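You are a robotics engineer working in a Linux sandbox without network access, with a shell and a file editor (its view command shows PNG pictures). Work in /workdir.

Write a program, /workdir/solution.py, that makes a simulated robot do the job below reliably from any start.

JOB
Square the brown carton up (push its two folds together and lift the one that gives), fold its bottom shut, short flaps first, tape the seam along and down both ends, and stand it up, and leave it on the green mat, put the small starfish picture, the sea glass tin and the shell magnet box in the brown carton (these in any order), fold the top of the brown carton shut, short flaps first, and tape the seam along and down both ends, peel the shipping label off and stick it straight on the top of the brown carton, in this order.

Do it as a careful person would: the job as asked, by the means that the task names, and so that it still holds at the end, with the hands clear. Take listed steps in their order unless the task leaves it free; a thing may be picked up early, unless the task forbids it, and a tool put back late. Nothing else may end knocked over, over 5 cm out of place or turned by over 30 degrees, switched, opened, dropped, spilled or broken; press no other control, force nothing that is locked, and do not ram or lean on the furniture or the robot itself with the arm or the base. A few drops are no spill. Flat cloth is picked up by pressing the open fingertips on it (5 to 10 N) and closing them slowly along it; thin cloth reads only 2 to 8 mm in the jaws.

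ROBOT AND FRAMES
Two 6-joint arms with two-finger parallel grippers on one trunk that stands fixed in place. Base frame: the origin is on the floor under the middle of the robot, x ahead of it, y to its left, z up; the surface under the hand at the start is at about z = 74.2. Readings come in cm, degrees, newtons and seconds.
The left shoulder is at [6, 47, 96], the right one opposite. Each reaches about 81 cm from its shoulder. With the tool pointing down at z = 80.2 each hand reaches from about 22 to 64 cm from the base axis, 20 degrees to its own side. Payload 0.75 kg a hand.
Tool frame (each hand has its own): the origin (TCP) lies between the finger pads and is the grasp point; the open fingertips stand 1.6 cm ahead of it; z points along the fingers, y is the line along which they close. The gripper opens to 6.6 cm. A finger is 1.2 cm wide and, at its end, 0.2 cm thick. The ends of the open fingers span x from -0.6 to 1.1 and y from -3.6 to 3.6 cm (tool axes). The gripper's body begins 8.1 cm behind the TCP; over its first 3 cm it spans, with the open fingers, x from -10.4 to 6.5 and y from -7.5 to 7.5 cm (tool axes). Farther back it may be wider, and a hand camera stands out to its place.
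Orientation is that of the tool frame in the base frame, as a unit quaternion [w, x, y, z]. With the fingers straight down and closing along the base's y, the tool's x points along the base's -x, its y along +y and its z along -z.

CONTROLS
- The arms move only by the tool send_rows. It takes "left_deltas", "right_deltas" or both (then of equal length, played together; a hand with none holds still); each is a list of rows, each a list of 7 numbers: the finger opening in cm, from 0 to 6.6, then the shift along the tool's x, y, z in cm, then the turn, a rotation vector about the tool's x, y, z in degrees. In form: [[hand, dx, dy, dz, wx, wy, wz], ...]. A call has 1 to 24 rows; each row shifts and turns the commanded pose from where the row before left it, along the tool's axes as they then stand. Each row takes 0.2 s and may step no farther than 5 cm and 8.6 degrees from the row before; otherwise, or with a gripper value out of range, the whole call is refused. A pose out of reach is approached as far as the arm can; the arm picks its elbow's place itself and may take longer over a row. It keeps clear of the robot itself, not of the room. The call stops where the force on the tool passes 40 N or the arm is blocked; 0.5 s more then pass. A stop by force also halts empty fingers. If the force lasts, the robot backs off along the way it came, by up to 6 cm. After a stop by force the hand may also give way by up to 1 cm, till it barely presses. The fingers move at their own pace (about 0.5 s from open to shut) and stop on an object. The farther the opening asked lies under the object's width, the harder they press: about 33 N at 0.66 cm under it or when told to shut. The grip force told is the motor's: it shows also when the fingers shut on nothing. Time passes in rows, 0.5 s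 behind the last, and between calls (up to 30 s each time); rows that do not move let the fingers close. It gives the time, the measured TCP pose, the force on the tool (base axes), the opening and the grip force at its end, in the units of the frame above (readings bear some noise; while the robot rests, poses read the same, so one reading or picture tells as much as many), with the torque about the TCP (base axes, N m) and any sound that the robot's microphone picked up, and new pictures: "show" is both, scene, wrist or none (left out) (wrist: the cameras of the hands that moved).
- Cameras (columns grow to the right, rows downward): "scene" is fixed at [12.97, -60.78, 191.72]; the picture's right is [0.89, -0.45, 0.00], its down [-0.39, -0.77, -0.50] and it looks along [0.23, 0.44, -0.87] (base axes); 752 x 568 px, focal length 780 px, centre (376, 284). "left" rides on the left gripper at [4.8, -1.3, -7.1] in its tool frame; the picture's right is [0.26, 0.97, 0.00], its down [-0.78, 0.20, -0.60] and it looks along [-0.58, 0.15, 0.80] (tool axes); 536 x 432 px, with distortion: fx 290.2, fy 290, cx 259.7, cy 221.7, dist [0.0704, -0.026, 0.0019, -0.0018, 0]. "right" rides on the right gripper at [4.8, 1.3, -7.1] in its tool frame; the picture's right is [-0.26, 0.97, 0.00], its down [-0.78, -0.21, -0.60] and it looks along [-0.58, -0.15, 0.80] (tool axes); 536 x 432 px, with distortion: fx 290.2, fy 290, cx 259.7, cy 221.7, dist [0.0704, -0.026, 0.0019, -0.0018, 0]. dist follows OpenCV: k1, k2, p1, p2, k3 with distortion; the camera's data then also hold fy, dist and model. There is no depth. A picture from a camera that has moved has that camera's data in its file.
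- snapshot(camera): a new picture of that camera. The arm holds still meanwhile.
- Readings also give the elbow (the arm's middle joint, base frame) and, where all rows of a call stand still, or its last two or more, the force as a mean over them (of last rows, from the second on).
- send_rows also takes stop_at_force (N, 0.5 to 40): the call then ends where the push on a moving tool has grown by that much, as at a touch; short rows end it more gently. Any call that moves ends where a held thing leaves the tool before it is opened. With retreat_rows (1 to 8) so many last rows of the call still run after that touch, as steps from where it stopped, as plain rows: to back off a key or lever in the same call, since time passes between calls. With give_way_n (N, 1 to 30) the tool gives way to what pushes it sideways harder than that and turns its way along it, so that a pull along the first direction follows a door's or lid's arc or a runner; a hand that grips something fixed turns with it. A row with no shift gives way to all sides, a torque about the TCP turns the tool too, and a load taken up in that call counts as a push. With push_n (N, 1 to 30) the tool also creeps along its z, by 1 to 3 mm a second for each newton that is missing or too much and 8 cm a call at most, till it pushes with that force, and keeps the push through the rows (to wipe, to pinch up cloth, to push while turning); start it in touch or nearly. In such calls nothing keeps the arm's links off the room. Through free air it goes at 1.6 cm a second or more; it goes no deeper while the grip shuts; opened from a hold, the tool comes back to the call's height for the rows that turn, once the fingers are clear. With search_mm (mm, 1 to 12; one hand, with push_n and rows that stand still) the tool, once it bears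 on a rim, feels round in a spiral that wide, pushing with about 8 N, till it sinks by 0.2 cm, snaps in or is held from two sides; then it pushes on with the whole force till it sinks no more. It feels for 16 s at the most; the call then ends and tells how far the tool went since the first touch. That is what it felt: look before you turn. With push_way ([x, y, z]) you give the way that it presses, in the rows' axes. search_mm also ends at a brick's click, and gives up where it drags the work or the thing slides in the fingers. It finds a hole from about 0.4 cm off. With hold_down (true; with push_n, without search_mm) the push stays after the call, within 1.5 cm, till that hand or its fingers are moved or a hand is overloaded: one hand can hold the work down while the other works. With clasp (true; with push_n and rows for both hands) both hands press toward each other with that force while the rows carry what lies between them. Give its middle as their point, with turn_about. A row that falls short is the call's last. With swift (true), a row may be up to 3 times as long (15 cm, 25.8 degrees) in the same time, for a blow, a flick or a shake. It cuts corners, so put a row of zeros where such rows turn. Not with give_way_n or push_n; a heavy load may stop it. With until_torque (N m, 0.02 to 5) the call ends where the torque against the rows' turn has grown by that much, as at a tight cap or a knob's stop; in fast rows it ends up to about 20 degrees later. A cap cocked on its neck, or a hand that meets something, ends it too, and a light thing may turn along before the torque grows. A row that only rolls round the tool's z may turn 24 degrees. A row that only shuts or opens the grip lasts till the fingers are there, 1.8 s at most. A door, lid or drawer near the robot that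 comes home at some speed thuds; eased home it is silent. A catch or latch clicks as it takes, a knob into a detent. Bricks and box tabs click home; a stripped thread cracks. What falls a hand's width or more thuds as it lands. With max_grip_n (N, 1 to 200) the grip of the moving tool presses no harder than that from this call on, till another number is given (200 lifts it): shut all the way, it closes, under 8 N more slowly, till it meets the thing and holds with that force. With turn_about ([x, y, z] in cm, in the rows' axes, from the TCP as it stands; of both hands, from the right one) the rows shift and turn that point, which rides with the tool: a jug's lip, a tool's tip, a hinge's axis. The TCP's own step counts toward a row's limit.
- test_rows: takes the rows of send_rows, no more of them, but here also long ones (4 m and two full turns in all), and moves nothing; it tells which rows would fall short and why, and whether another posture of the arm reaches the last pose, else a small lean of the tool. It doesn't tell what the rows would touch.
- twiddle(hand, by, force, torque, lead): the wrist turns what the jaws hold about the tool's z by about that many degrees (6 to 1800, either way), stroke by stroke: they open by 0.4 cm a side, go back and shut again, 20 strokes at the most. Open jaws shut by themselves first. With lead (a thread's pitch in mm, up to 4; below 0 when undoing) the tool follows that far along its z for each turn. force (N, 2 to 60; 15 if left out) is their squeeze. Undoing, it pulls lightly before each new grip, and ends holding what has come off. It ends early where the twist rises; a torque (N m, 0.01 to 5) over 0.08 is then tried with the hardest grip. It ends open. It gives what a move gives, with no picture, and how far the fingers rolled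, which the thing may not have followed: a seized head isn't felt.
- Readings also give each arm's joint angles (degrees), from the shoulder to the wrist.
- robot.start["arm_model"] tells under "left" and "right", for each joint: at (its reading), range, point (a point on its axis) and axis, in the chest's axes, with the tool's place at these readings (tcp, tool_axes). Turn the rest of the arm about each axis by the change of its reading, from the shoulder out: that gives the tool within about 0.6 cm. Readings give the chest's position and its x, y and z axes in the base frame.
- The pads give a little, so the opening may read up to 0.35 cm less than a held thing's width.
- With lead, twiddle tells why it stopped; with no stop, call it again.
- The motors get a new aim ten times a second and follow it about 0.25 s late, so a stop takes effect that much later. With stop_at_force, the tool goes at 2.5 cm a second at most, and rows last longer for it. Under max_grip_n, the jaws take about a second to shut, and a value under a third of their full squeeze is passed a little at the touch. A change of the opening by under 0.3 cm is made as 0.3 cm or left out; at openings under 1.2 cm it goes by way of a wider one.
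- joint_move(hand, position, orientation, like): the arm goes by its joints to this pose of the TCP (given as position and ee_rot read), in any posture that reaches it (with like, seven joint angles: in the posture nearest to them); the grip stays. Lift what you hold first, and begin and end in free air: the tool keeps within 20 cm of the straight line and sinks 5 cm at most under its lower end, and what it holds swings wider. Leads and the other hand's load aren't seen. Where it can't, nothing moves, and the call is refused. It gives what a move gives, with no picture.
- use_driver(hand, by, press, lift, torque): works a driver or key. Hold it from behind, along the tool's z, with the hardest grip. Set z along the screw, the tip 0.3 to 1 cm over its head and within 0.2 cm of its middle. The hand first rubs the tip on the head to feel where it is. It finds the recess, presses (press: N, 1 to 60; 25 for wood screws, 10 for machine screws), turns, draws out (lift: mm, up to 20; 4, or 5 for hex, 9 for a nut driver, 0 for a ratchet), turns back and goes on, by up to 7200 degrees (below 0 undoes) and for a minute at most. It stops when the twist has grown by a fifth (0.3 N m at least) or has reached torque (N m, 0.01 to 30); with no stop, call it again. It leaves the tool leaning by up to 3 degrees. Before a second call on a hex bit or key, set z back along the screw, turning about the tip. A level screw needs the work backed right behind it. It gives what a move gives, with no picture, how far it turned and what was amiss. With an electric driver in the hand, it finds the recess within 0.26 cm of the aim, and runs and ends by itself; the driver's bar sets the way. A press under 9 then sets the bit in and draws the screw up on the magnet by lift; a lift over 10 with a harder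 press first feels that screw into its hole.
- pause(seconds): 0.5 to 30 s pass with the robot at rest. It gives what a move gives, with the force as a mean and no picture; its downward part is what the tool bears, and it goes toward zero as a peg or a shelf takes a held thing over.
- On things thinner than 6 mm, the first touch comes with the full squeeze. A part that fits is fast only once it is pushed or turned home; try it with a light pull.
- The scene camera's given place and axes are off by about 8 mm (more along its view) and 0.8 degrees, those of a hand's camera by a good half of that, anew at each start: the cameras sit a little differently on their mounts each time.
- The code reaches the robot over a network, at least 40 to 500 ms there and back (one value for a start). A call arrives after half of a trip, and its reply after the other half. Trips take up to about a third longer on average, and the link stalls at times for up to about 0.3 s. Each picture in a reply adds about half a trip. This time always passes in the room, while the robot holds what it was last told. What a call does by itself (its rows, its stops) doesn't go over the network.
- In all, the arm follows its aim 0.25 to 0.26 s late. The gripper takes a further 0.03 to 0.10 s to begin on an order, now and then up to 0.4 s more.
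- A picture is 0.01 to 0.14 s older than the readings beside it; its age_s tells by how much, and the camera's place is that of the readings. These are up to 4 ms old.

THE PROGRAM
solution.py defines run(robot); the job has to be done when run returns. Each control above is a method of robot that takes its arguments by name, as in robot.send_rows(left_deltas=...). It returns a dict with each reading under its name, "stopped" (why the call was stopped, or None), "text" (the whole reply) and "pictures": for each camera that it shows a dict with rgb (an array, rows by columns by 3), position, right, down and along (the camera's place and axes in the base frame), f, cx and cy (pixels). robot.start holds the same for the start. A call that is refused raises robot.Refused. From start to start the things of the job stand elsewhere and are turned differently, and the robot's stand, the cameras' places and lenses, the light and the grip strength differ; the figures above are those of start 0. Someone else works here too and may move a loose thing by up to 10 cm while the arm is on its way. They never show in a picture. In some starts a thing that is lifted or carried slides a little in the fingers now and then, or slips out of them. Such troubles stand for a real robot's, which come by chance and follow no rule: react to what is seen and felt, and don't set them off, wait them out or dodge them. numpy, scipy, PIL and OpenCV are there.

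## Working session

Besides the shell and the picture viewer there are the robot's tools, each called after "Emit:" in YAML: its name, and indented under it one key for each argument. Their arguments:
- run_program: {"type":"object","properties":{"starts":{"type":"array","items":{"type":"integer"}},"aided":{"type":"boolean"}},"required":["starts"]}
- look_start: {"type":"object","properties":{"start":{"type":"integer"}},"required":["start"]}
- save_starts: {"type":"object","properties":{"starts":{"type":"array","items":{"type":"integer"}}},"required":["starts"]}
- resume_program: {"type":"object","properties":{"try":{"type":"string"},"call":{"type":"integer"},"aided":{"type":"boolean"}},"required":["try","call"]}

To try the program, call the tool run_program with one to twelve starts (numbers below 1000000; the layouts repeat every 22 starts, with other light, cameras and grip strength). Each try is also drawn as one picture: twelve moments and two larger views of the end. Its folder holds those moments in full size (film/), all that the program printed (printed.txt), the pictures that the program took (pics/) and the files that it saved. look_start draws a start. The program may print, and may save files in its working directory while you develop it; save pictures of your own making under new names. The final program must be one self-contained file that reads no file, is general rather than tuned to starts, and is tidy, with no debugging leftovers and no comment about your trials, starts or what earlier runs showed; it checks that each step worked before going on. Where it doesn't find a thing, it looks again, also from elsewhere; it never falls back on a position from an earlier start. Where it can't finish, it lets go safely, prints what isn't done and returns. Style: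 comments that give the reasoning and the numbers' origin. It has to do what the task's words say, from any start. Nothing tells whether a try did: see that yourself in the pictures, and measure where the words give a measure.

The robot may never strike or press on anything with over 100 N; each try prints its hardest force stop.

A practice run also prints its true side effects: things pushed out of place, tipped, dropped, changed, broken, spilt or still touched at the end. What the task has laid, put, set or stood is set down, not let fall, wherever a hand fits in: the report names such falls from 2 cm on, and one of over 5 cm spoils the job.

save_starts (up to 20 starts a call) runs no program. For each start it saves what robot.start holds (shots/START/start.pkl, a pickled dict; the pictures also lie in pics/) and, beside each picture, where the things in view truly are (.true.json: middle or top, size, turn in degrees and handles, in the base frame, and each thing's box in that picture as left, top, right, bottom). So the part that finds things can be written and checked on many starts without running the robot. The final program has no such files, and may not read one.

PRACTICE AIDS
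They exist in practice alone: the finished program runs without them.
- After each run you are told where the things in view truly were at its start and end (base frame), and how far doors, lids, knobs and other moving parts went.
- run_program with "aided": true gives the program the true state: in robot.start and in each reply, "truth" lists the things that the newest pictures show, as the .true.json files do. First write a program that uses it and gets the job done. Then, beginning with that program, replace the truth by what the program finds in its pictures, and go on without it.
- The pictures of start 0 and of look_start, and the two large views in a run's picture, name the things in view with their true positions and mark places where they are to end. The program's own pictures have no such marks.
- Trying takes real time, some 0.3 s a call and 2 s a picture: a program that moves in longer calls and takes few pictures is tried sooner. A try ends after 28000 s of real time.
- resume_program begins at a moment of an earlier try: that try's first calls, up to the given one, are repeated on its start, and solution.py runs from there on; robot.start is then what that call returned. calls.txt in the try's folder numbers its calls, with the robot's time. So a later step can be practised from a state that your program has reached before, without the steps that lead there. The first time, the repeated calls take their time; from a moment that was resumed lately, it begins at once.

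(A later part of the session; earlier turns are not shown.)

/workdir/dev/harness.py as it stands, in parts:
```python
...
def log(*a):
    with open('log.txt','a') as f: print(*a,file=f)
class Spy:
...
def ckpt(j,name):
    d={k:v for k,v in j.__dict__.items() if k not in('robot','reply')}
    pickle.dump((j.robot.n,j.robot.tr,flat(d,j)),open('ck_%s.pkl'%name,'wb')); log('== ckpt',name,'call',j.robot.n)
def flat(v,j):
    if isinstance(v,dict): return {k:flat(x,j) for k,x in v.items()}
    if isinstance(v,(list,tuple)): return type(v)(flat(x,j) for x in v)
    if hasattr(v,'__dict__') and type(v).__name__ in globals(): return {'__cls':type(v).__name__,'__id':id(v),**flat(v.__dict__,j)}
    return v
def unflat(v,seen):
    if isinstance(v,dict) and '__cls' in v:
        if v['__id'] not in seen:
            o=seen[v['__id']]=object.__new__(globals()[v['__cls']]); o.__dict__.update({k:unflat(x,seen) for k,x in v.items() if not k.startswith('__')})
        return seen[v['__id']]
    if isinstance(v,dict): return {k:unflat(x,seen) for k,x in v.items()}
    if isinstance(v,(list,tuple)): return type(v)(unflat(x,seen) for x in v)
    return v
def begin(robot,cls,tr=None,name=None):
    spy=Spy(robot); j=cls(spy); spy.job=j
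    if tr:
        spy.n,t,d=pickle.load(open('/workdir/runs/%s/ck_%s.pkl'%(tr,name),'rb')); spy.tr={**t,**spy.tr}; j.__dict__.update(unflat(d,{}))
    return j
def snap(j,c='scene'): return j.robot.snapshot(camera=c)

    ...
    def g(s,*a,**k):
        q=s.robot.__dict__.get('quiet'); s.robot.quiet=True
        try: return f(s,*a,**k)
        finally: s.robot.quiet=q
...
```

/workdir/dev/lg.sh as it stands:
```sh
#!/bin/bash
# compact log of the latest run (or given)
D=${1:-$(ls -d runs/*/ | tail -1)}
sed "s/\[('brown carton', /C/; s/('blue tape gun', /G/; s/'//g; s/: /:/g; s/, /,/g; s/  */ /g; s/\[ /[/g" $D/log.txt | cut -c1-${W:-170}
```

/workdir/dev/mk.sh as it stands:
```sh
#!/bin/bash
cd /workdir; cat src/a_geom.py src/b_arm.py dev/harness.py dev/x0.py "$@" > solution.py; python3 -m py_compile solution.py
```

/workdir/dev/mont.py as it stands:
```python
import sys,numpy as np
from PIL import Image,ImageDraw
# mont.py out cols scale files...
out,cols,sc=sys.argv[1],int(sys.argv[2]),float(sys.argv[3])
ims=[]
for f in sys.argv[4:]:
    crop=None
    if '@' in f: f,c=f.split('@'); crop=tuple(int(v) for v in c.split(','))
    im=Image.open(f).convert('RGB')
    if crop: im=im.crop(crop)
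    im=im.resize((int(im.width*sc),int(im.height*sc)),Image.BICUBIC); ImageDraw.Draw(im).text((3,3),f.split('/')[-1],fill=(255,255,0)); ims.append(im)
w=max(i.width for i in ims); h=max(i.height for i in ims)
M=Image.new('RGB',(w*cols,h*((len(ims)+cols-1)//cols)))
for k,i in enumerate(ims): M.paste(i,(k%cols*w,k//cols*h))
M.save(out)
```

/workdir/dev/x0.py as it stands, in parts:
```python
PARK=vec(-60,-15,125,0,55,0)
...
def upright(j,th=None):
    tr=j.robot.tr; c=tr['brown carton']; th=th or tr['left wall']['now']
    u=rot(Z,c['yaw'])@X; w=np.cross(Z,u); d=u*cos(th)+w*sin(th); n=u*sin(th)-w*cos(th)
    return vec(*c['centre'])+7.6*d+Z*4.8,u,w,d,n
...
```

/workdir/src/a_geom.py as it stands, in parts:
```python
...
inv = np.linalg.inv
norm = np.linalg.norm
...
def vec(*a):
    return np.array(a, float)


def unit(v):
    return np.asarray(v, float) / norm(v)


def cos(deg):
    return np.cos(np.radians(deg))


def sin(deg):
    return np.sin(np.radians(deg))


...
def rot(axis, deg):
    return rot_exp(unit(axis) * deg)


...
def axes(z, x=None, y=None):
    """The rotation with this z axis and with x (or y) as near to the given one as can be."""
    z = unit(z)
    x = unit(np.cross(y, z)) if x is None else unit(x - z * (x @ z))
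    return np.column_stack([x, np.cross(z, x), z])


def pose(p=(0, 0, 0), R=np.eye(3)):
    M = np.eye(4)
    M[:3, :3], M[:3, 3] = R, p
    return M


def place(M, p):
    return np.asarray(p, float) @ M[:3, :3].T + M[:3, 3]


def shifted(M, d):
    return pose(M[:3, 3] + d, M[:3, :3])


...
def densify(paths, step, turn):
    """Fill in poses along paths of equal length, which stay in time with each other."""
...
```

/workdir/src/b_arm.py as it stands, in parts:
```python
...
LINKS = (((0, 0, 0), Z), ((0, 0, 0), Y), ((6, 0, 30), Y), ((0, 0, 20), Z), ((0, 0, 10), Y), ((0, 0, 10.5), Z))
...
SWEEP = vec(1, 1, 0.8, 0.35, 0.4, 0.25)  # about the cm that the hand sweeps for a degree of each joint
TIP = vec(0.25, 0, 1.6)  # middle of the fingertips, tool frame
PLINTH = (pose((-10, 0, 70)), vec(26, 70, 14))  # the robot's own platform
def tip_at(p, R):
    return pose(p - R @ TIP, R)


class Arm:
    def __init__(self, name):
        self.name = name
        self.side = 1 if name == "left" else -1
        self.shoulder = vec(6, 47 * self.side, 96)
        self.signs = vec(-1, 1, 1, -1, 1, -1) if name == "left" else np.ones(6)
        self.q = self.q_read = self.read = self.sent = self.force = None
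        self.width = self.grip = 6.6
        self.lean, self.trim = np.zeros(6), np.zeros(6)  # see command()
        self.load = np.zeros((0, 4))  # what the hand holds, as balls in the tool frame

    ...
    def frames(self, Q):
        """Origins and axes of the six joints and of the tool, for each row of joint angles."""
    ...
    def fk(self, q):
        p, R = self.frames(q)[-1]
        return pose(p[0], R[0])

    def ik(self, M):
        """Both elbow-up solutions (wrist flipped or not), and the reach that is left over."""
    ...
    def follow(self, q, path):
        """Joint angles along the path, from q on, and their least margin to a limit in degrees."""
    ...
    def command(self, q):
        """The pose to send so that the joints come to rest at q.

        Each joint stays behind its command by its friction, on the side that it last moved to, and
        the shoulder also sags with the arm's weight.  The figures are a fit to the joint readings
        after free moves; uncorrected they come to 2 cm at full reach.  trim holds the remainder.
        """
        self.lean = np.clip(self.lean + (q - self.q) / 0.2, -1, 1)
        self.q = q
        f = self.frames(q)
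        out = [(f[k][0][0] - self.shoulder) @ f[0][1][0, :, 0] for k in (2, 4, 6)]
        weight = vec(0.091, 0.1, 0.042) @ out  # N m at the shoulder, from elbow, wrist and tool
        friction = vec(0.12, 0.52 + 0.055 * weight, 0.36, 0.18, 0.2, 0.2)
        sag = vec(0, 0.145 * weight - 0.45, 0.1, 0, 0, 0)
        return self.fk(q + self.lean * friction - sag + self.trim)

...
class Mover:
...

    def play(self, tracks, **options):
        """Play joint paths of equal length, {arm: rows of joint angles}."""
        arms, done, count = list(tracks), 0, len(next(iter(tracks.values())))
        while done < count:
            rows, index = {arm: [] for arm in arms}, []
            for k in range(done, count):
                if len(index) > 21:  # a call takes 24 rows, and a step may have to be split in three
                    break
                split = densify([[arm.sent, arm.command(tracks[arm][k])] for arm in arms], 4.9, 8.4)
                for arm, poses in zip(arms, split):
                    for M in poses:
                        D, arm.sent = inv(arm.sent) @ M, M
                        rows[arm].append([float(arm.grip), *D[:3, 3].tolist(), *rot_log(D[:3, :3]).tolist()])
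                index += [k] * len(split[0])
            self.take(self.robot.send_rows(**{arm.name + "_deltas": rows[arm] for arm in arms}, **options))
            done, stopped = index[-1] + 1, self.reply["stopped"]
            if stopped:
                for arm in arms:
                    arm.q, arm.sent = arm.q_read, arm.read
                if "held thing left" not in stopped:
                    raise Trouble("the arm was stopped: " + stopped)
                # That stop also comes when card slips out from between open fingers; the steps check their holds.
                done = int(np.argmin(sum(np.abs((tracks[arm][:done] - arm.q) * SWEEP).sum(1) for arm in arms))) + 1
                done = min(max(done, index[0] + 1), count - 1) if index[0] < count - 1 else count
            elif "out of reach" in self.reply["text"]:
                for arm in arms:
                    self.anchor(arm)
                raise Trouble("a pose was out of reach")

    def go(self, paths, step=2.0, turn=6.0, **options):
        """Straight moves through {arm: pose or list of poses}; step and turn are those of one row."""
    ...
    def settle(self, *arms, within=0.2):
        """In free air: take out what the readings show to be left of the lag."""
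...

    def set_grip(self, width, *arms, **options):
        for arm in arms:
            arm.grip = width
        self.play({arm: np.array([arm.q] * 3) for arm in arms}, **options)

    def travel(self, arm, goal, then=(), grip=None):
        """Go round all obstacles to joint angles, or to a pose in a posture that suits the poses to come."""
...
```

View /workdir/tmp/m.png

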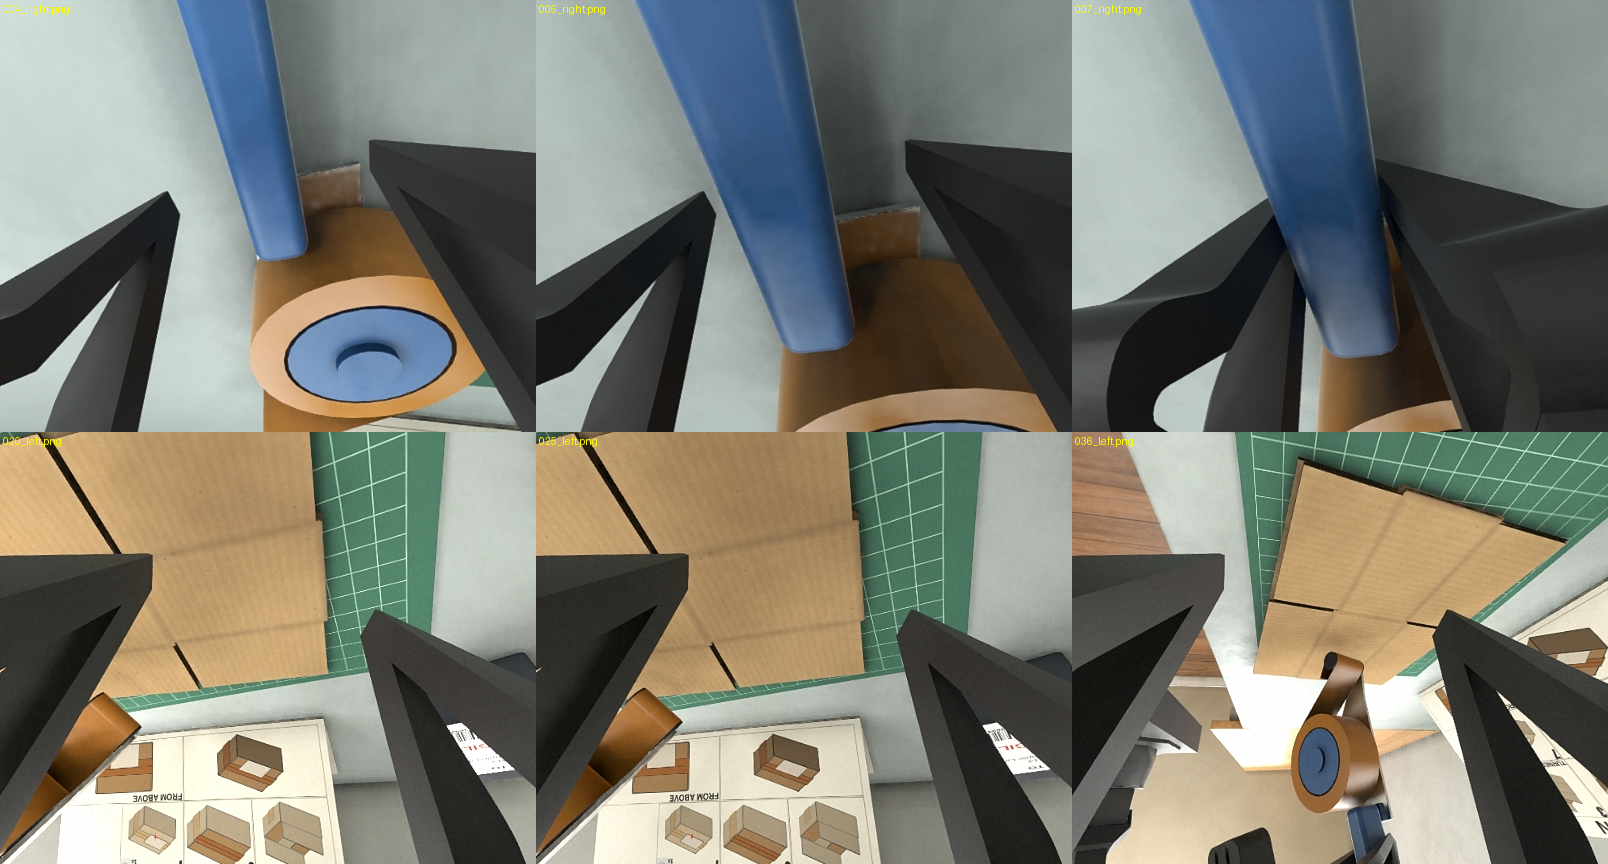

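```bash
cd /workdir && ls runs/003_start0/pics runs/004_start7/pics tmp | grep -v json | tr '\n' ' '; python3 - <<'EOF'
import sys; sys.path.insert(0,'dev')
from lib import *
import glob,json
# rectified side view of the gun from the scene pictures where it is fully seen
ims=[]
for s in range(20):
    t=[t for t in json.load(open('shots/%d/pics/000_scene.true.json'%s))['things'] if 'gun' in t['name']]
    if t: print(s,t[0]['centre'],t[0]['yaw'],t[0].get('box'),t[0].get('size'))
EOF
```

```text
runs/003_start0/pics: 000_left.png 000_right.png 000_scene.png 001_left.png 001_right.png 001_scene.png 002_left.png 002_right.png 003_left.png 003_right.png 004_left.png 004_right.png 006_left.png 006_right.png 006_scene.png 007_left.png 007_right.png 007_scene.png 008_left.png 008_right.png 008_scene.png 009_right.png 009_scene.png 010_right.png 010_scene.png  runs/004_start7/pics: 000_left.png 000_right.png 000_scene.png 006_right.png 006_scene.png 007_left.png 007_right.png 007_scene.png 008_scene.png 009_scene.png 010_scene.png 011_scene.png 012_scene.png 013_scene.png 014_scene.png 015_scene.png 016_scene.png 017_scene.png 020_scene.png  tmp: ck_short.pkl log.txt m.png m2.png sheet.py sheet0.png sheet12.png sheet18.png sheet6.png t.py 
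```

```bash
cd /workdir && python3 dev/mont.py tmp/m.png 2 1.4 runs/003_start0/pics/006_right.png runs/003_start0/pics/007_right.png runs/003_start0/pics/008_right.png runs/003_start0/pics/009_right.png
```

```text
(no output)
```

View /workdir/tmp/m.png

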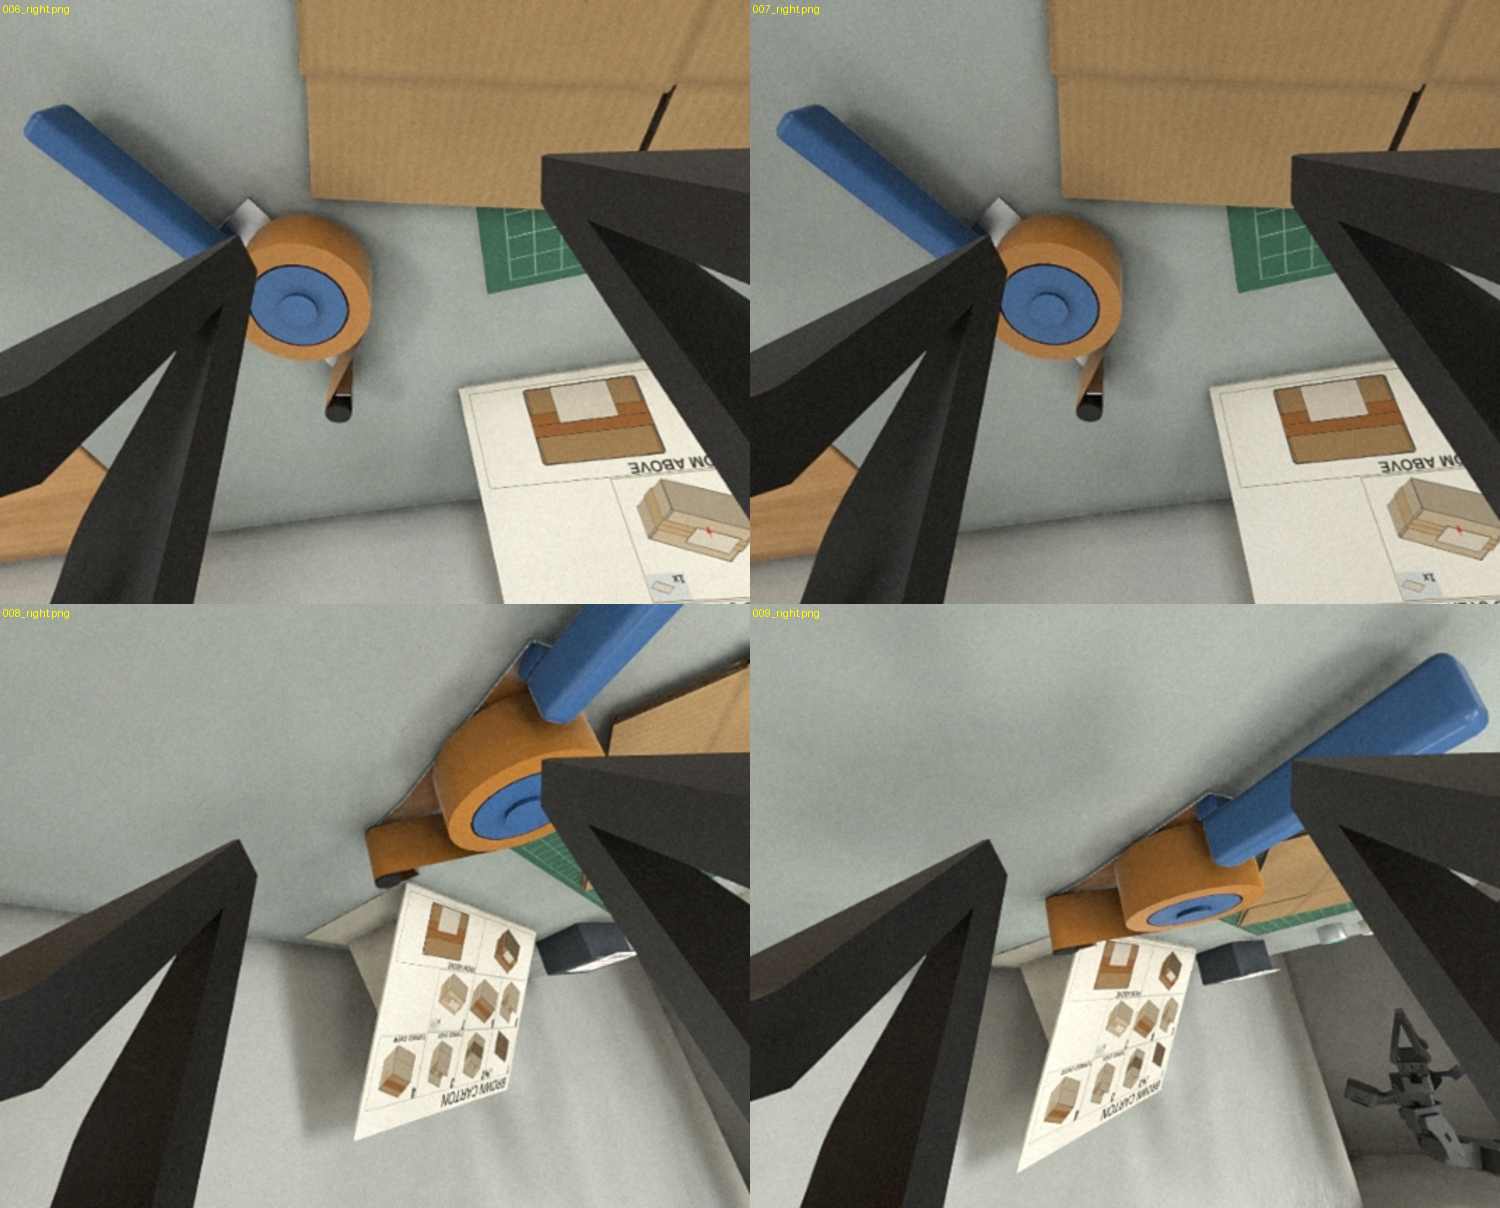

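```bash
cd /workdir && cat >> dev/x0.py <<'EOF'
RO=vec(14.15,-5.1,0); DOWN=np.diag([-1.,1,-1])
def gunpose(p,t,phi):
    R=np.column_stack([-Z,-t,np.cross(Z,t)])@rot(Z,-phi)
    return pose(p-R@RO,R)
def pickgun(j,x=-3.5,al=10):
    R=j.right; g=j.robot.tr['blue tape gun']; G=j.G0=pose(g['centre'],rot(Z,g['yaw']))
    j.H=pose([x,-1.7,-0.3],rot(Y,-al)@DOWN@rot(Z,180))
    M=G@j.H; j.travel(R,shifted(M,Z*8),then=[M],grip=4.5); j.settle(R); j.go({R:shifted(M,Z*3)},1); j.settle(R); j.go({R:M},0.7); j.settle(R)
    j.set_grip(0,R,max_grip_n=200,show='both'); log(j.robot.tr['blue tape gun'])
EOF
cat > dev/x4.py <<'EOF'
def run(robot):
    j=begin(robot,Job,'030_start7','long'); L,R=j.arms
    O,u,w,d,n=upright(j); j.O,j.u,j.w=O,u,w
    Rh=axes(-Z*cos(45)+u*sin(45),x=Z)
    P=lambda a,b,c: tip_at(O+u*a+w*b+Z*c,Rh)
    j.go({L:shifted(L.aim,Z*7+w*3)},1.5,show='scene')
    L.grip=6.6; j.go({L:P(-7,1.2,7)},2,show='scene'); j.go({L:[P(-7,1,3.5),P(-7,0,1),P(-7,0,-1.5)]},0.7,show='both')
    j.go({R:shifted(R.aim,Z*5-w*4)},1.5,show='scene')
    j.boxes=[(pose(O-Z*8.5,axes(Z,x=u)),vec(11.5,8,9))]
    ckpt(j,'held')
    j.travel(R,PARK); snap(j)
    pickgun(j); ckpt(j,'gripped')
    j.go({R:shifted(R.aim,Z*20)},1.5,show='both'); log(j.robot.tr['blue tape gun'])
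    ckpt(j,'lifted')
    goal=gunpose(O+u*18+Z*3,-u,10)@j.H; log(R.q,R.ik(goal))
    j.go({R:goal},2,5,show='both'); log(j.robot.tr['blue tape gun'],R.read,R.q)
    ckpt(j,'ready')
EOF
dev/mk.sh dev/x4.py
```

```text
(no output)
```

Emit:
resume_program:
  try: "030_start7"
  call: 90
  aided: true

```text
start 7: the program crashed; ended at 226 s after 13 calls; force stops 0; side effects: order carton front bottom is still touched; order gun is still touched; order carton back bottom is still touched; picture: runs/031_start7/film.png
truly, at the start (base frame, cm): brown carton middle [47.6, -3.5, 74.4], turned -98.0 degrees; green mat top [47.8, -6.5, 74.2], turned -90.0 degrees; small starfish picture middle [34.0, 24.7, 75.6], turned -88.0 degrees; brown carton inside top [43.4, -2.9, 82.0], turned -98.0 degrees; sea glass tin middle [33.1, 36.7, 75.8], turned 51.0 degrees; shell magnet box middle [43.6, 24.9, 75.6], turned -105.0 degrees; shipping label middle [67.3, 18.4, 81.5], turned -74.0 degrees; brown carton left bottom flap middle [39.9, 1.1, 75.0], turned to 0.0 degrees (shut 90.0, open 0.0); brown carton back bottom flap middle [37.0, -17.1, 75.3], turned to 0.0 degrees (shut 90.0, open 0.0); brown carton front bottom flap middle [39.0, -2.3, 74.4], turned to 0.0 degrees (shut 90.0, open 0.0); brown carton right bottom flap middle [36.9, -20.7, 74.6], turned to -0.0 degrees (shut 90.0, open 0.0); brown carton left wall middle [48.1, 0.0, 75.0], turned to 2.0 degrees (shut 90.0, open 0.0); brown carton back wall middle [45.5, -18.3, 75.3], turned to 178.0 degrees (shut 90.0, open 0.0); brown carton right wall middle [45.0, -21.8, 74.6], turned to 2.0 degrees (shut 90.0, open 0.0); brown carton left top flap middle [56.2, -1.1, 75.0], turned to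 0.0 degrees (shut 90.0, open 0.0); label feeder middle [69.8, 19.1, 77.7], turned -74.0 degrees
truly, at the end (base frame, cm): brown carton middle [37.7, -13.2, 86.6], turned -45.0 degrees; brown carton inside top [43.2, -7.7, 90.8], turned -45.0 degrees; sea glass tin middle [33.1, 36.7, 75.8], turned 51.0 degrees; shipping label middle [67.3, 18.4, 81.5], turned -74.0 degrees; brown carton left bottom flap middle [38.0, -2.5, 91.1], turned to 89.0 degrees (shut 90.0, open 0.0); blue tape gun middle [48.7, -42.1, 95.9], turned 19.0 degrees; brown carton front bottom flap middle [40.4, -10.5, 92.0], turned to 80.6 degrees (shut 90.0, open 0.0); brown carton left wall middle [35.2, 0.2, 86.6], turned to 90.2 degrees (shut 90.0, open 0.0); brown carton back bottom flap middle [45.9, -4.9, 92.2], turned to 77.7 degrees (shut 90.0, open 0.0); brown carton right bottom flap middle [48.4, -12.9, 91.1], turned to 89.1 degrees (shut 90.0, open 0.0); brown carton front top flap middle [37.6, -13.3, 78.0], turned to -2.2 degrees (shut 90.0, open 0.0); brown carton right wall middle [51.1, -15.6, 86.6], turned to 90.2 degrees (shut 90.0, open 0.0); brown carton right top flap middle [51.1, -15.6, 78.3], turned to -0.0 degrees (shut 90.0, open 0.0); carton leaflet middle [78.7, -18.6, 87.3], turned -94.0 degrees
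truly, parts that move: brown carton left bottom flap turns from 90 (shut) to 0 (open) degrees: 0 at the start, 0 to 89.2 on the way, 89 at the end; brown carton back bottom flap turns from 90 (shut) to 0 (open) degrees: 0 at the start, -1.4 to 77.7 on the way, 77.7 at the end; brown carton front bottom flap turns from 90 (shut) to 0 (open) degrees: 0 at the start, -1.4 to 82.1 on the way, 80.6 at the end; brown carton right bottom flap turns from 90 (shut) to 0 (open) degrees: -0 at the start, -0 to 92.9 on the way, 89.1 at the end; brown carton left wall turns from 90 (shut) to 0 (open) degrees: 2 at the start, 2 to 90.2 on the way, 90.2 at the end; brown carton back wall turns from 90 (shut) to 0 (open) degrees: 178 at the start, 89.8 to 178 on the way, 89.8 at the end; brown carton right wall turns from 90 (shut) to 0 (open) degrees: 2 at the start, 2 to 90.2 on the way, 90.2 at the end; brown carton left top flap turns from 90 (shut) to 0 (open) degrees: 0 at the start, 0 to 0 on the way, 0 at the end
Traceback (most recent call last):
  File "solution.py", line 493, in run
    j.go({R:goal},2,5,show='both'); log(j.robot.tr['blue tape gun'],R.read,R.q)
    ~~~~^^^^^^^^^^^^^^^^^^^^^^^^^^
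  File "solution.py", line 317, in go
    raise Trouble("the path is out of the %s arm's range" % arm.name)
<run_path>.Trouble: the path is out of the right arm's range
```

```bash
cd /workdir && W=400 dev/lg.sh; ls runs/031*/pics | grep png | tr '\n' ' '
```

```text
91 l[43.6 -4.6 100.5] e[-0.3 -0. 0.3] F[-1 0 -3] g0.0
 bb:38 fb:82 lb:89 lw:90 rb:89 C[37.1,-14.3,86.6],-41.0,90)]
92 l[37.7 -2.8 99.8] e[-0.3 -0.1 0.3] F[2 -5 0] g6.6
 bb:25 fb:82 lb:89 lw:89 rb:89 C[37.1,-14.1,86.6],-41.0,90)]
93 l[36.4 -2.3 99.7] e[-0.2 0. 0.4] F[2 -3 0] g6.6
 bb:28 fb:82 lb:89 lw:89 rb:89 C[37.1,-14.1,86.6],-41.0,90)]
94 l[35.2 -4.2 94. ] e[-0.7 -0.9 3.2] F[-7 1 16] g6.6
 bb:76 bt:6 fb:80 ft:-2 lb:89 lw:90 rb:89 C[37.7,-13.2,86.6],-45.0,90)]
95 r[36.6 -15. 98. ] e[0.1 -0.1 0.1] F[2 2 -1] g0.0
 bb:76 bt:5 fb:80 ft:-2 lb:89 lw:90 rb:89 C[37.7,-13.2,86.6],-45.0,90)]
== ckpt held call 95
 bb:77 bt:6 fb:80 ft:-2 lb:89 lw:90 rb:89 C[37.7,-13.2,86.6],-45.0,90)]
100 r[46.2 -44.8 79.6] e[0.1 0.1 0. ] F[0 0 1] g4.5
101 r[46.2 -44.8 76.6] e[0. 0.1 -0. ] F[0 0 1] g4.5
102 r[46.2 -44.8 76.6] e[0.1 0.1 -0.1] F[1 -1 5] g2.2
 bb:77 fb:80 ft:-2 lb:89 lw:90 rb:89 C[37.7,-13.2,86.6],-45.0,90)]
{name:blue tape gun,centre:[48.9,-41.9,76.9],size:[30.7,12.5,5.8],yaw:16.0,tilt:0,foot_top_z:[74.0,79.8],handles:[[40.4,-46.2,76.9]]}
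== ckpt gripped call 102
103 r[46. -44.8 95.7] e[-0.1 0.1 -0.9] F[0 0 -6] g2.2
 bb:78 fb:81 ft:-2 lb:89 lw:90 rb:89 C[37.7,-13.2,86.6],-45.0,90)]
{name:blue tape gun,centre:[48.7,-42.1,95.8],size:[30.7,12.5,5.8],yaw:19.0,tilt:3,foot_top_z:[92.2,99.5],handles:[[40.4,-46.8,96.3]]}
== ckpt lifted call 103
[1.61 4.38 103.39 2.98 62.61 163.46] ([array([9.73, 16.21, 90.3 , 94.17, 40.42,-93.79]),array([9.73, 16.21, 90.3 ,-85.83,-40.42, 86.21])],np.float64(13.832574990400907))
121_scene.png 122_scene.png 123_scene.png 124_scene.png 125_left.png 125_scene.png 126_scene.png 128_scene.png 133_right.png 133_scene.png 134_right.png 134_scene.png 
```

```bash
cd /workdir && P=runs/031_start7/pics; python3 dev/mont.py tmp/m.png 2 1.0 $P/125_scene.png $P/134_scene.png $P/125_left.png $P/133_right.png
```

```text
(no output)
```

View /workdir/tmp/m.png

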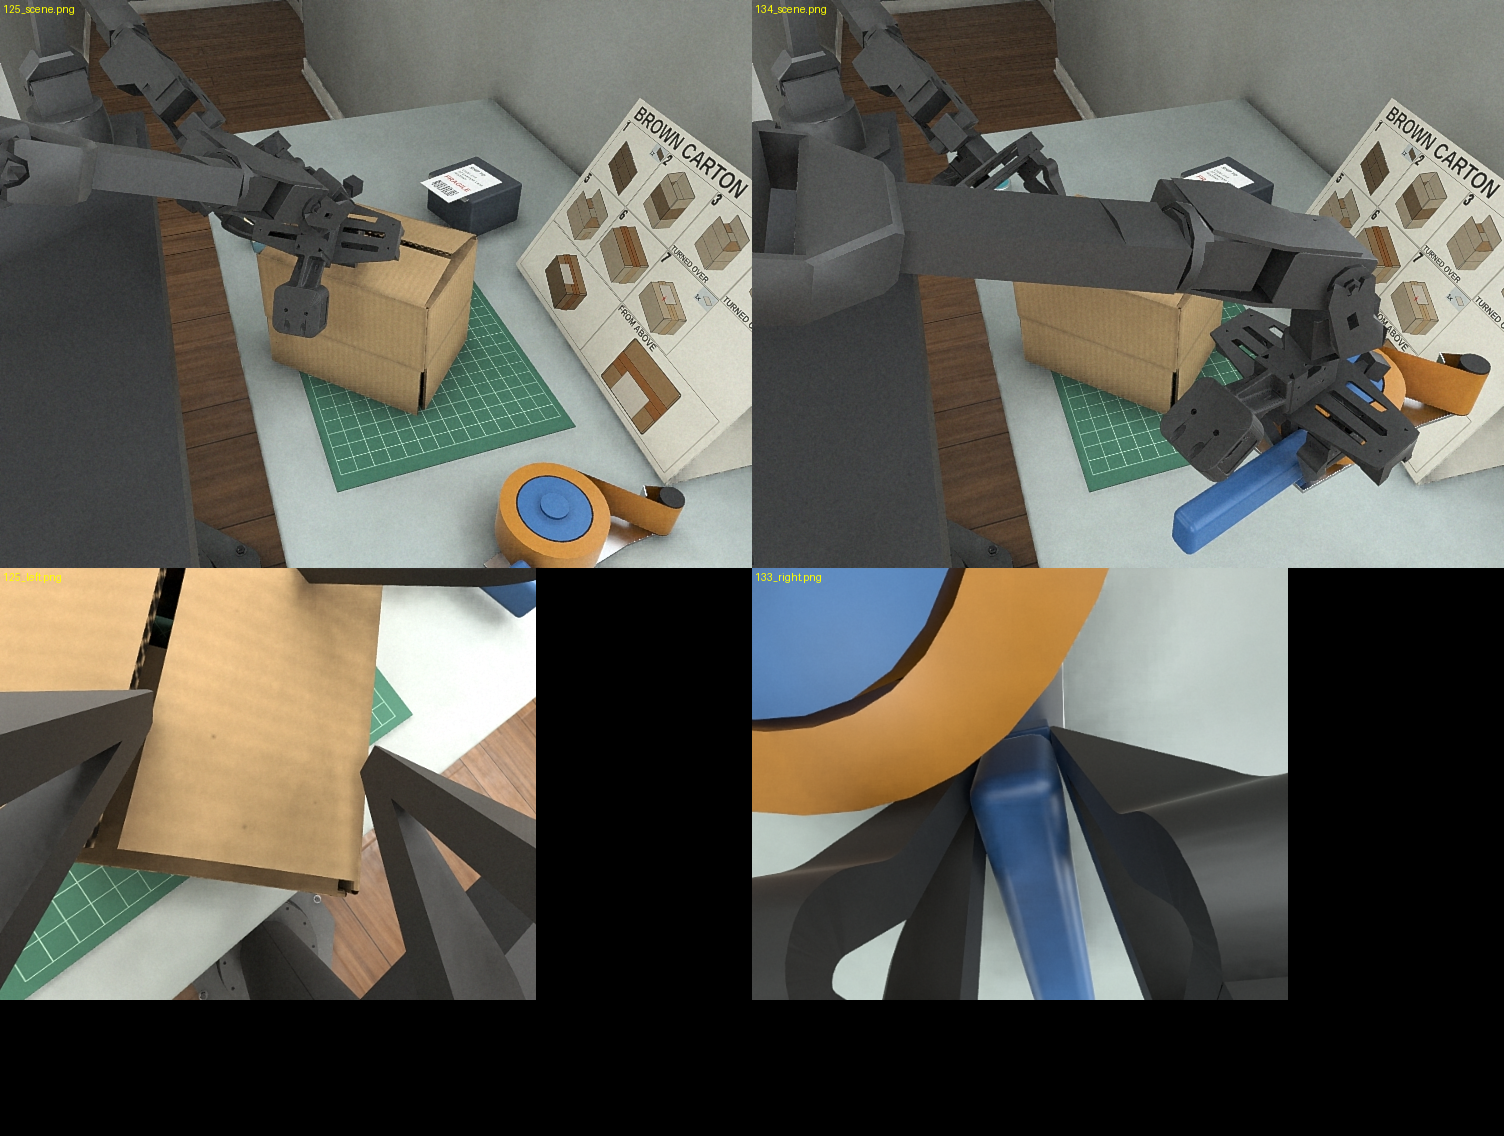

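```bash
cd /workdir && cat > dev/kfit.py <<'EOF'
import glob
exec(open('src/a_geom.py').read()+open('src/b_arm.py').read())
D=np.vstack([np.loadtxt(f,ndmin=2) for f in glob.glob('runs/*/jd.txt')])
A={1:Arm('left'),-1:Arm('right')}
rows=[]
for d in D:
    a=A[int(d[0])]; qc,q,F,T=d[1:7],d[7:13],d[13:16],d[16:19]
    f=a.frames(q); p=f[6][0][0]
    tau=[a.signs[k]*(f[k][1][0]@LINKS[k][1])@(np.cross((p-f[k][0][0])/100,F)+T) for k in range(6)]
    out=[(f[k][0][0]-a.shoulder)@f[0][1][0,:,0] for k in (2,4,6)]
    rows.append([*(qc-q),*tau,vec(0.091,0.1,0.042)@out])
R=np.array(rows); print(len(R))
import matplotlib; matplotlib.use('Agg'); import matplotlib.pyplot as plt
fig,ax=plt.subplots(2,3,figsize=(12,7))
for k in range(6):
    Xm=np.column_stack([R[:,6+k],np.ones(len(R))]+([R[:,12]] if k in(1,2) else []))
    c=np.linalg.lstsq(Xm,R[:,k],rcond=None)[0]; print(k,c.round(3),(R[:,k]-Xm@c).std().round(3))
    ax.flat[k].plot(R[:,6+k],R[:,k],'.')
fig.savefig('tmp/m.png')
EOF
python3 dev/kfit.py 2>&1 | tail -12
```

```text
65
Traceback (most recent call last):
  File "/workdir/dev/kfit.py", line 13, in <module>
    import matplotlib; matplotlib.use('Agg'); import matplotlib.pyplot as plt
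    ^^^^^^^^^^^^^^^^^
ModuleNotFoundError: No module named 'matplotlib'
```

```bash
cd /workdir && sed -i '/matplotlib/d;/^fig/d;/ax.flat/d' dev/kfit.py && python3 dev/kfit.py
```

```text
65
0 [-0.366  0.051] 0.228
1 [-0.475 -0.276 -0.145] 0.978
2 [-0.289  0.112 -0.046] 0.329
3 [-0.362  0.074] 0.404
4 [-0.094 -0.123] 0.274
5 [-3.414  0.06 ] 0.452
```

```bash
cd /workdir && cat >> dev/kfit.py <<'EOF'
np.set_printoptions(precision=2,suppress=True,linewidth=200)
for d,r in zip(D,R):
    if norm(d[13:16])>9.5: print(int(d[0]),r[:6],r[6:12],d[13:16],d[16:19])
EOF
python3 dev/kfit.py | tail -22
```

```text
65
0 [-0.366  0.051] 0.228
1 [-0.475 -0.276 -0.145] 0.978
2 [-0.289  0.112 -0.046] 0.329
3 [-0.362  0.074] 0.404
4 [-0.094 -0.123] 0.274
5 [-3.414  0.06 ] 0.452
1 [-0.6   1.33  0.92  0.2  -0.07  1.15] [ 2.61 -8.74 -4.94 -0.67 -0.74 -0.17] [-6.8  1.3 15.6] [ 0.55 -0.4   0.49]
1 [ 0.64 -2.21  0.88  0.56  0.07  0.33] [-2.39 -2.82 -4.55 -0.29 -2.49 -0.19] [10.  -9.5  3.8] [ 0.29  0.12 -0.27]
-1 [-1.11  0.14 -0.64 -0.51 -0.28 -0.5 ] [ 3.99 -2.18  0.57  0.95  1.48  0.1 ] [-10.1   1.5   5. ] [-0.25 -0.13 -0.18]
1 [ 0.95 -1.66  0.67  0.78  0.82  0.61] [-3.66 -3.85 -6.09 -0.52 -3.34 -0.24] [ 13.8 -11.9   5.2] [ 0.35  0.11 -0.33]
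-1 [-1.67  0.11 -0.21 -1.07 -0.47 -0.69] [ 5.24 -2.49  0.26  1.4   1.41  0.17] [-11.1   3.8   5.4] [-0.21 -0.17 -0.27]
1 [ 1.68 -0.34 -0.77  0.59 -0.05  0.33] [-4.12 -0.28  1.56 -0.87  0.78  0.03] [-0.2 10.6  0. ] [-0.03 -0.08  0.1 ]
-1 [ 0.23  0.12 -0.91  0.38 -0.09 -0.42] [-0.19 -0.87  2.11 -0.11  1.07  0.03] [-6.5 -7.2  1.4] [ 0.07 -0.04 -0.03]
1 [ 2.78  0.07 -0.82  0.33  0.05  1.  ] [-6.3  -2.64  0.49 -1.27  0.62 -0.05] [ 1.  14.7  3.8] [ 0.09 -0.08  0.04]
-1 [ 0.52  0.65 -1.04 -0.46 -0.02  0.53] [-0.64 -2.89  1.81 -0.17  1.21  0.02] [ -9.2 -11.4   5.8] [ 0.01 -0.01 -0.03]
-1 [ 0.66  0.45 -0.61 -1.33 -0.13  1.51] [-1.37 -3.13 -0.19 -0.18  0.23 -0.  ] [-3.6 -7.8  6.9] [-0.12  0.07 -0.01]
-1 [ 0.52  0.35 -0.36 -0.   -0.1   0.18] [-1.62 -3.24 -0.62 -0.15 -0.04  0.01] [-2.3 -7.2  7.1] [-0.05  0.06  0.  ]
```

```bash
cd /workdir && python3 - <<'EOF'
s=open('src/b_arm.py').read()
s=s.replace("""TIP = vec(""","""GIVE = vec(0.33, 0.2, 0.22, 0.6, 0.3, 2.5)  # degrees that each joint yields to a N m (lag against torque read)
TIP = vec(""",1)
s=s.replace("""        self.load = np.zeros((0, 4))""","""        self.push, self.point = np.zeros(3), TIP  # force to exert (base axes), and where (tool frame)
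        self.load = np.zeros((0, 4))""")
s=s.replace("""        return self.fk(q + self.lean * friction - sag + self.trim)""","""        at = f[6][0][0] + f[6][1][0] @ self.point
        torque = [(R[0] @ axis) @ np.cross(at - p[0], self.push) / 100 for (p, R), (_, axis) in zip(f, LINKS)]
        return self.fk(q + self.lean * friction - sag + self.trim + GIVE * self.signs * torque)""")
s=s.replace("""    def play(self, tracks, **options):
        \"\"\"Play joint paths of equal length, {arm: rows of joint angles}.\"\"\"
        arms, done, count = list(tracks), 0, len(next(iter(tracks.values())))
""","""    def play(self, tracks, push=None, **options):
        \"\"\"Play joint paths of equal length, {arm: rows of joint angles}; push ramps to {arm: force}.\"\"\"
        arms, done, count = list(tracks), 0, len(next(iter(tracks.values())))
        ramps = {arm: np.linspace(arm.push, force, count + 1)[1:] for arm, force in (push or {}).items()}
""")
s=s.replace("""                split = densify([[arm.sent""","""                for arm, ramp in ramps.items():
                    arm.push = ramp[k]
                split = densify([[arm.sent""")
s=s.replace("""    def set_grip(""","""    def press(self, forces, rows=5, **options):
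        self.play({arm: np.array([arm.q] * rows) for arm in forces}, forces, **options)

    def set_grip(""")
open('src/b_arm.py','w').write(s)
s=open('dev/harness.py').read()
s=s.replace("""j.__dict__.update(unflat(d,{}))
""","""j.__dict__.update(unflat(d,{}))
        for a in j.arms: a.__dict__.update({**Arm(a.name).__dict__,**a.__dict__})
""")
open('dev/harness.py','w').write(s)
EOF
cat >> dev/x0.py <<'EOF'
GUNBALLS=np.array([(3.9,0.8,0,6.3),(14.15,-5.1,0,2.8),(10,-3,0,3.5),(-8,-1.7,0,2),(-11,-1.7,0,2),(-14,-1.7,0,2)])
def gunload(j): j.right.load=np.column_stack([place(inv(j.H),GUNBALLS[:,:3]),GUNBALLS[:,3]]); j.right.point=place(inv(j.H),RO)
def guntruth(j):
    g=j.robot.tr['blue tape gun']; R=j.right; G=R.read@inv(j.H)
    c=vec(*g['centre']); a=G[:3,:3]@vec(9.38,1.66,0); b=c-g['handles'][0]
    ax=np.cross(unit(a),unit(b)); Rm=rot(ax,np.degrees(np.arcsin(norm(ax))))@G[:3,:3]
    return pose(c,Rm)
EOF
cat > dev/x4.py <<'EOF'
def run(robot):
    j=begin(robot,Job,'031_start7','lifted'); L,R=j.arms
    O,u,w,d,n=upright(j); j.O,j.u,j.w=O,u,w; gunload(j)
    Rh=axes(-Z*cos(45)+u*sin(45),x=Z)
    P=lambda a,b,c: tip_at(O+u*a+w*b+Z*c,Rh)
    C=pose(O,axes(Z,x=u)); tip=lambda: place(inv(C),place(L.read,TIP)); log(tip())
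    j.go({L:P(-7,0,2)},1); log(tip()); L.grip=5; j.go({L:P(-7,0,0.7)},0.3,push={L:-Z*20},show='both'); log(tip())
    j.boxes=[(pose(O-Z*8.5,axes(Z,x=u)),vec(11.5,8,9.5)),(pose((78.7,-18.6,87.3),rot(Z,-94)),vec(21,8,14))]
    goal=gunpose(O+u*9+Z*6,-u,-10)@j.H
    path=[gunpose(O+u*12.5-Z*5,-u,60)@j.H,gunpose(O+u*12+Z*1.5,-u,10)@j.H,gunpose(O-u*11+Z*1.5,-u,-20)@j.H,gunpose(O-u*12.5-Z*5,-u,-70)@j.H]
    for q in R.ik(path[0])[0]: log(R.follow(q,path))
    j.travel(R,goal,then=path); j.settle(R); snap(j); log(R.q,R.q_read)
    log(inv(R.read@inv(j.H))@guntruth(j), place(inv(C),place(guntruth(j),RO)))
    ckpt(j,'ready')
EOF
dev/mk.sh dev/x4.py
```

```text
(no output)
```

Emit:
resume_program:
  try: "031_start7"
  call: 103
  aided: true

```text
start 7: the program ran to its end; ended at 241 s after 8 calls; force stops 0; side effects: order carton front bottom is still touched; order gun is still touched; picture: runs/032_start7/film.png
truly, at the start (base frame, cm): brown carton middle [47.6, -3.5, 74.4], turned -98.0 degrees; green mat top [47.8, -6.5, 74.2], turned -90.0 degrees; small starfish picture middle [34.0, 24.7, 75.6], turned -88.0 degrees; brown carton inside top [43.4, -2.9, 82.0], turned -98.0 degrees; sea glass tin middle [33.1, 36.7, 75.8], turned 51.0 degrees; shell magnet box middle [43.6, 24.9, 75.6], turned -105.0 degrees; shipping label middle [67.3, 18.4, 81.5], turned -74.0 degrees; brown carton left bottom flap middle [39.9, 1.1, 75.0], turned to 0.0 degrees (shut 90.0, open 0.0); brown carton back bottom flap middle [37.0, -17.1, 75.3], turned to 0.0 degrees (shut 90.0, open 0.0); brown carton front bottom flap middle [39.0, -2.3, 74.4], turned to 0.0 degrees (shut 90.0, open 0.0); brown carton right bottom flap middle [36.9, -20.7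, 74.6], turned to -0.0 degrees (shut 90.0, open 0.0); brown carton left wall middle [48.1, 0.0, 75.0], turned to 2.0 degrees (shut 90.0, open 0.0); brown carton back wall middle [45.5, -18.3, 75.3], turned to 178.0 degrees (shut 90.0, open 0.0); brown carton right wall middle [45.0, -21.8, 74.6], turned to 2.0 degrees (shut 90.0, open 0.0); brown carton left top flap middle [56.2, -1.1, 75.0], turned to 0.0 degrees (shut 90.0, open 0.0); label feeder middle [69.8, 19.1, 77.7], turned -74.0 degrees
truly, at the end (base frame, cm): brown carton middle [38.8, -10.8, 86.6], turned -50.0 degrees; small starfish picture middle [34.0, 24.7, 75.6], turned -88.0 degrees; sea glass tin middle [33.1, 36.7, 75.8], turned 51.0 degrees; shipping label middle [67.3, 18.4, 81.5], turned -74.0 degrees; brown carton left bottom flap middle [40.0, -0.3, 91.2], turned to 87.9 degrees (shut 90.0, open 0.0); blue tape gun middle [52.3, -16.5, 112.0], turned -54.0 degrees; brown carton front bottom flap middle [41.3, -8.7, 93.4], turned to 58.8 degrees (shut 90.0, open 0.0); brown carton left wall middle [37.6, 2.7, 86.6], turned to 89.4 degrees (shut 90.0, open 0.0); brown carton back bottom flap middle [48.6, -2.8, 94.1], turned to 45.1 degrees (shut 90.0, open 0.0); brown carton back wall middle [50.7, -1.0, 86.6], turned to 90.6 degrees (shut 90.0, open 0.0); brown carton right bottom flap middle [49.5, -11.5, 91.2], turned to 87.3 degrees (shut 90.0, open 0.0); brown carton front top flap middle [38.8, -10.8, 78.0], turned to -0.6 degrees (shut 90.0, open 0.0); brown carton right wall middle [51.9, -14.5, 86.6], turned to 89.4 degrees (shut 90.0, open 0.0); brown carton back top flap middle [50.6, -1.1, 78.0], turned to 1.3 degrees (shut 90.0, open 0.0); brown carton right top flap middle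 [51.9, -14.5, 78.4], turned to -0.0 degrees (shut 90.0, open 0.0); carton leaflet middle [78.7, -18.6, 87.3], turned -94.0 degrees
truly, parts that move: brown carton left bottom flap turns from 90 (shut) to 0 (open) degrees: 0 at the start, 0 to 89.2 on the way, 87.9 at the end; brown carton back bottom flap turns from 90 (shut) to 0 (open) degrees: 0 at the start, 0 to 77.7 on the way, 45.1 at the end; brown carton front bottom flap turns from 90 (shut) to 0 (open) degrees: 0 at the start, 0 to 82.1 on the way, 58.8 at the end; brown carton right bottom flap turns from 90 (shut) to 0 (open) degrees: -0 at the start, -0 to 89.1 on the way, 87.3 at the end; brown carton left wall turns from 90 (shut) to 0 (open) degrees: 2 at the start, 2 to 89.8 on the way, 89.4 at the end; brown carton back wall turns from 90 (shut) to 0 (open) degrees: 178 at the start, 89.8 to 178 on the way, 90.6 at the end; brown carton right wall turns from 90 (shut) to 0 (open) degrees: 2 at the start, 2 to 90.2 on the way, 89.4 at the end; brown carton left top flap turns from 90 (shut) to 0 (open) degrees: 0 at the start, 0 to 0 on the way, 0 at the end
```

```bash
cd /workdir && W=400 dev/lg.sh; ls runs/032*/pics | grep png | tr '\n' ' '
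```

```text
[-6.74 -2.88 1.59]
104 l[36.8 -2.2 95.2] e[-0.4 -0.3 0.9] F[1 -2 2] g6.6
 bb:66 fb:47 ft:-2 lb:88 rb:88 C[38.5,-11.7,86.6],-48.0,90)]
[-7.06 -0.53 2.9 ]
105 l[36.7 -2. 93.4] e[-0.5 -0.1 0.4] F[-2 1 24] g5.4
 bb:45 fb:58 lb:88 lw:90 rb:88 C[38.8,-10.8,86.6],-50.0,90)]
[-7.3 -0.43 1.06]
(array([[3.09, 41.62, 91.29, 115.49, 58.51, -78.04],
 [18.11, 9.71, 102.72, 110. , 30.17,-108.01],
 [70.6 , 8.41, 102.87, 71.43, -30.36, -83.83],
 [88.45, 39.85, 87.91, 67.96, -59.14,-117.52]]),np.float64(28.380941810374814))
(array([[3.09, 41.62, 91.29, -64.51, -58.51, 101.96],
 [18.11, 9.71, 102.72, -70. , -30.17, 71.99],
 [70.6 , 8.41, 102.87,-108.57, 30.36, 96.17],
 [88.45, 39.85, 87.91,-112.04, 59.14, 62.48]]),np.float64(28.380941810374814))
 bb:45 fb:58 lb:88 lw:90 rb:87 C[38.8,-10.8,86.6],-50.0,90)]
 bb:45 fb:59 lb:88 lw:89 rb:87 C[38.8,-10.8,86.6],-50.0,90)]
[33.27 0.24 103.61 -68.79 -10.55 56.58] [33.2 0.6 103.2 -68.8 -10.5 57. ]
[[1. -0.05 -0.04 0.36]
 [0.05 1. -0.01 1.01]
 [0.04 0.01 1. -0.27]
 [0. 0. 0. 1. ]] [10.76 -0.07 5.69]
== ckpt ready call 111
138_right.png 138_scene.png 140_left.png 140_scene.png 146_scene.png 
```

```bash
cd /workdir && P=runs/032_start7/pics; python3 dev/mont.py tmp/m.png 2 1.0 $P/146_scene.png $P/140_left.png
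```

```text
(no output)
```

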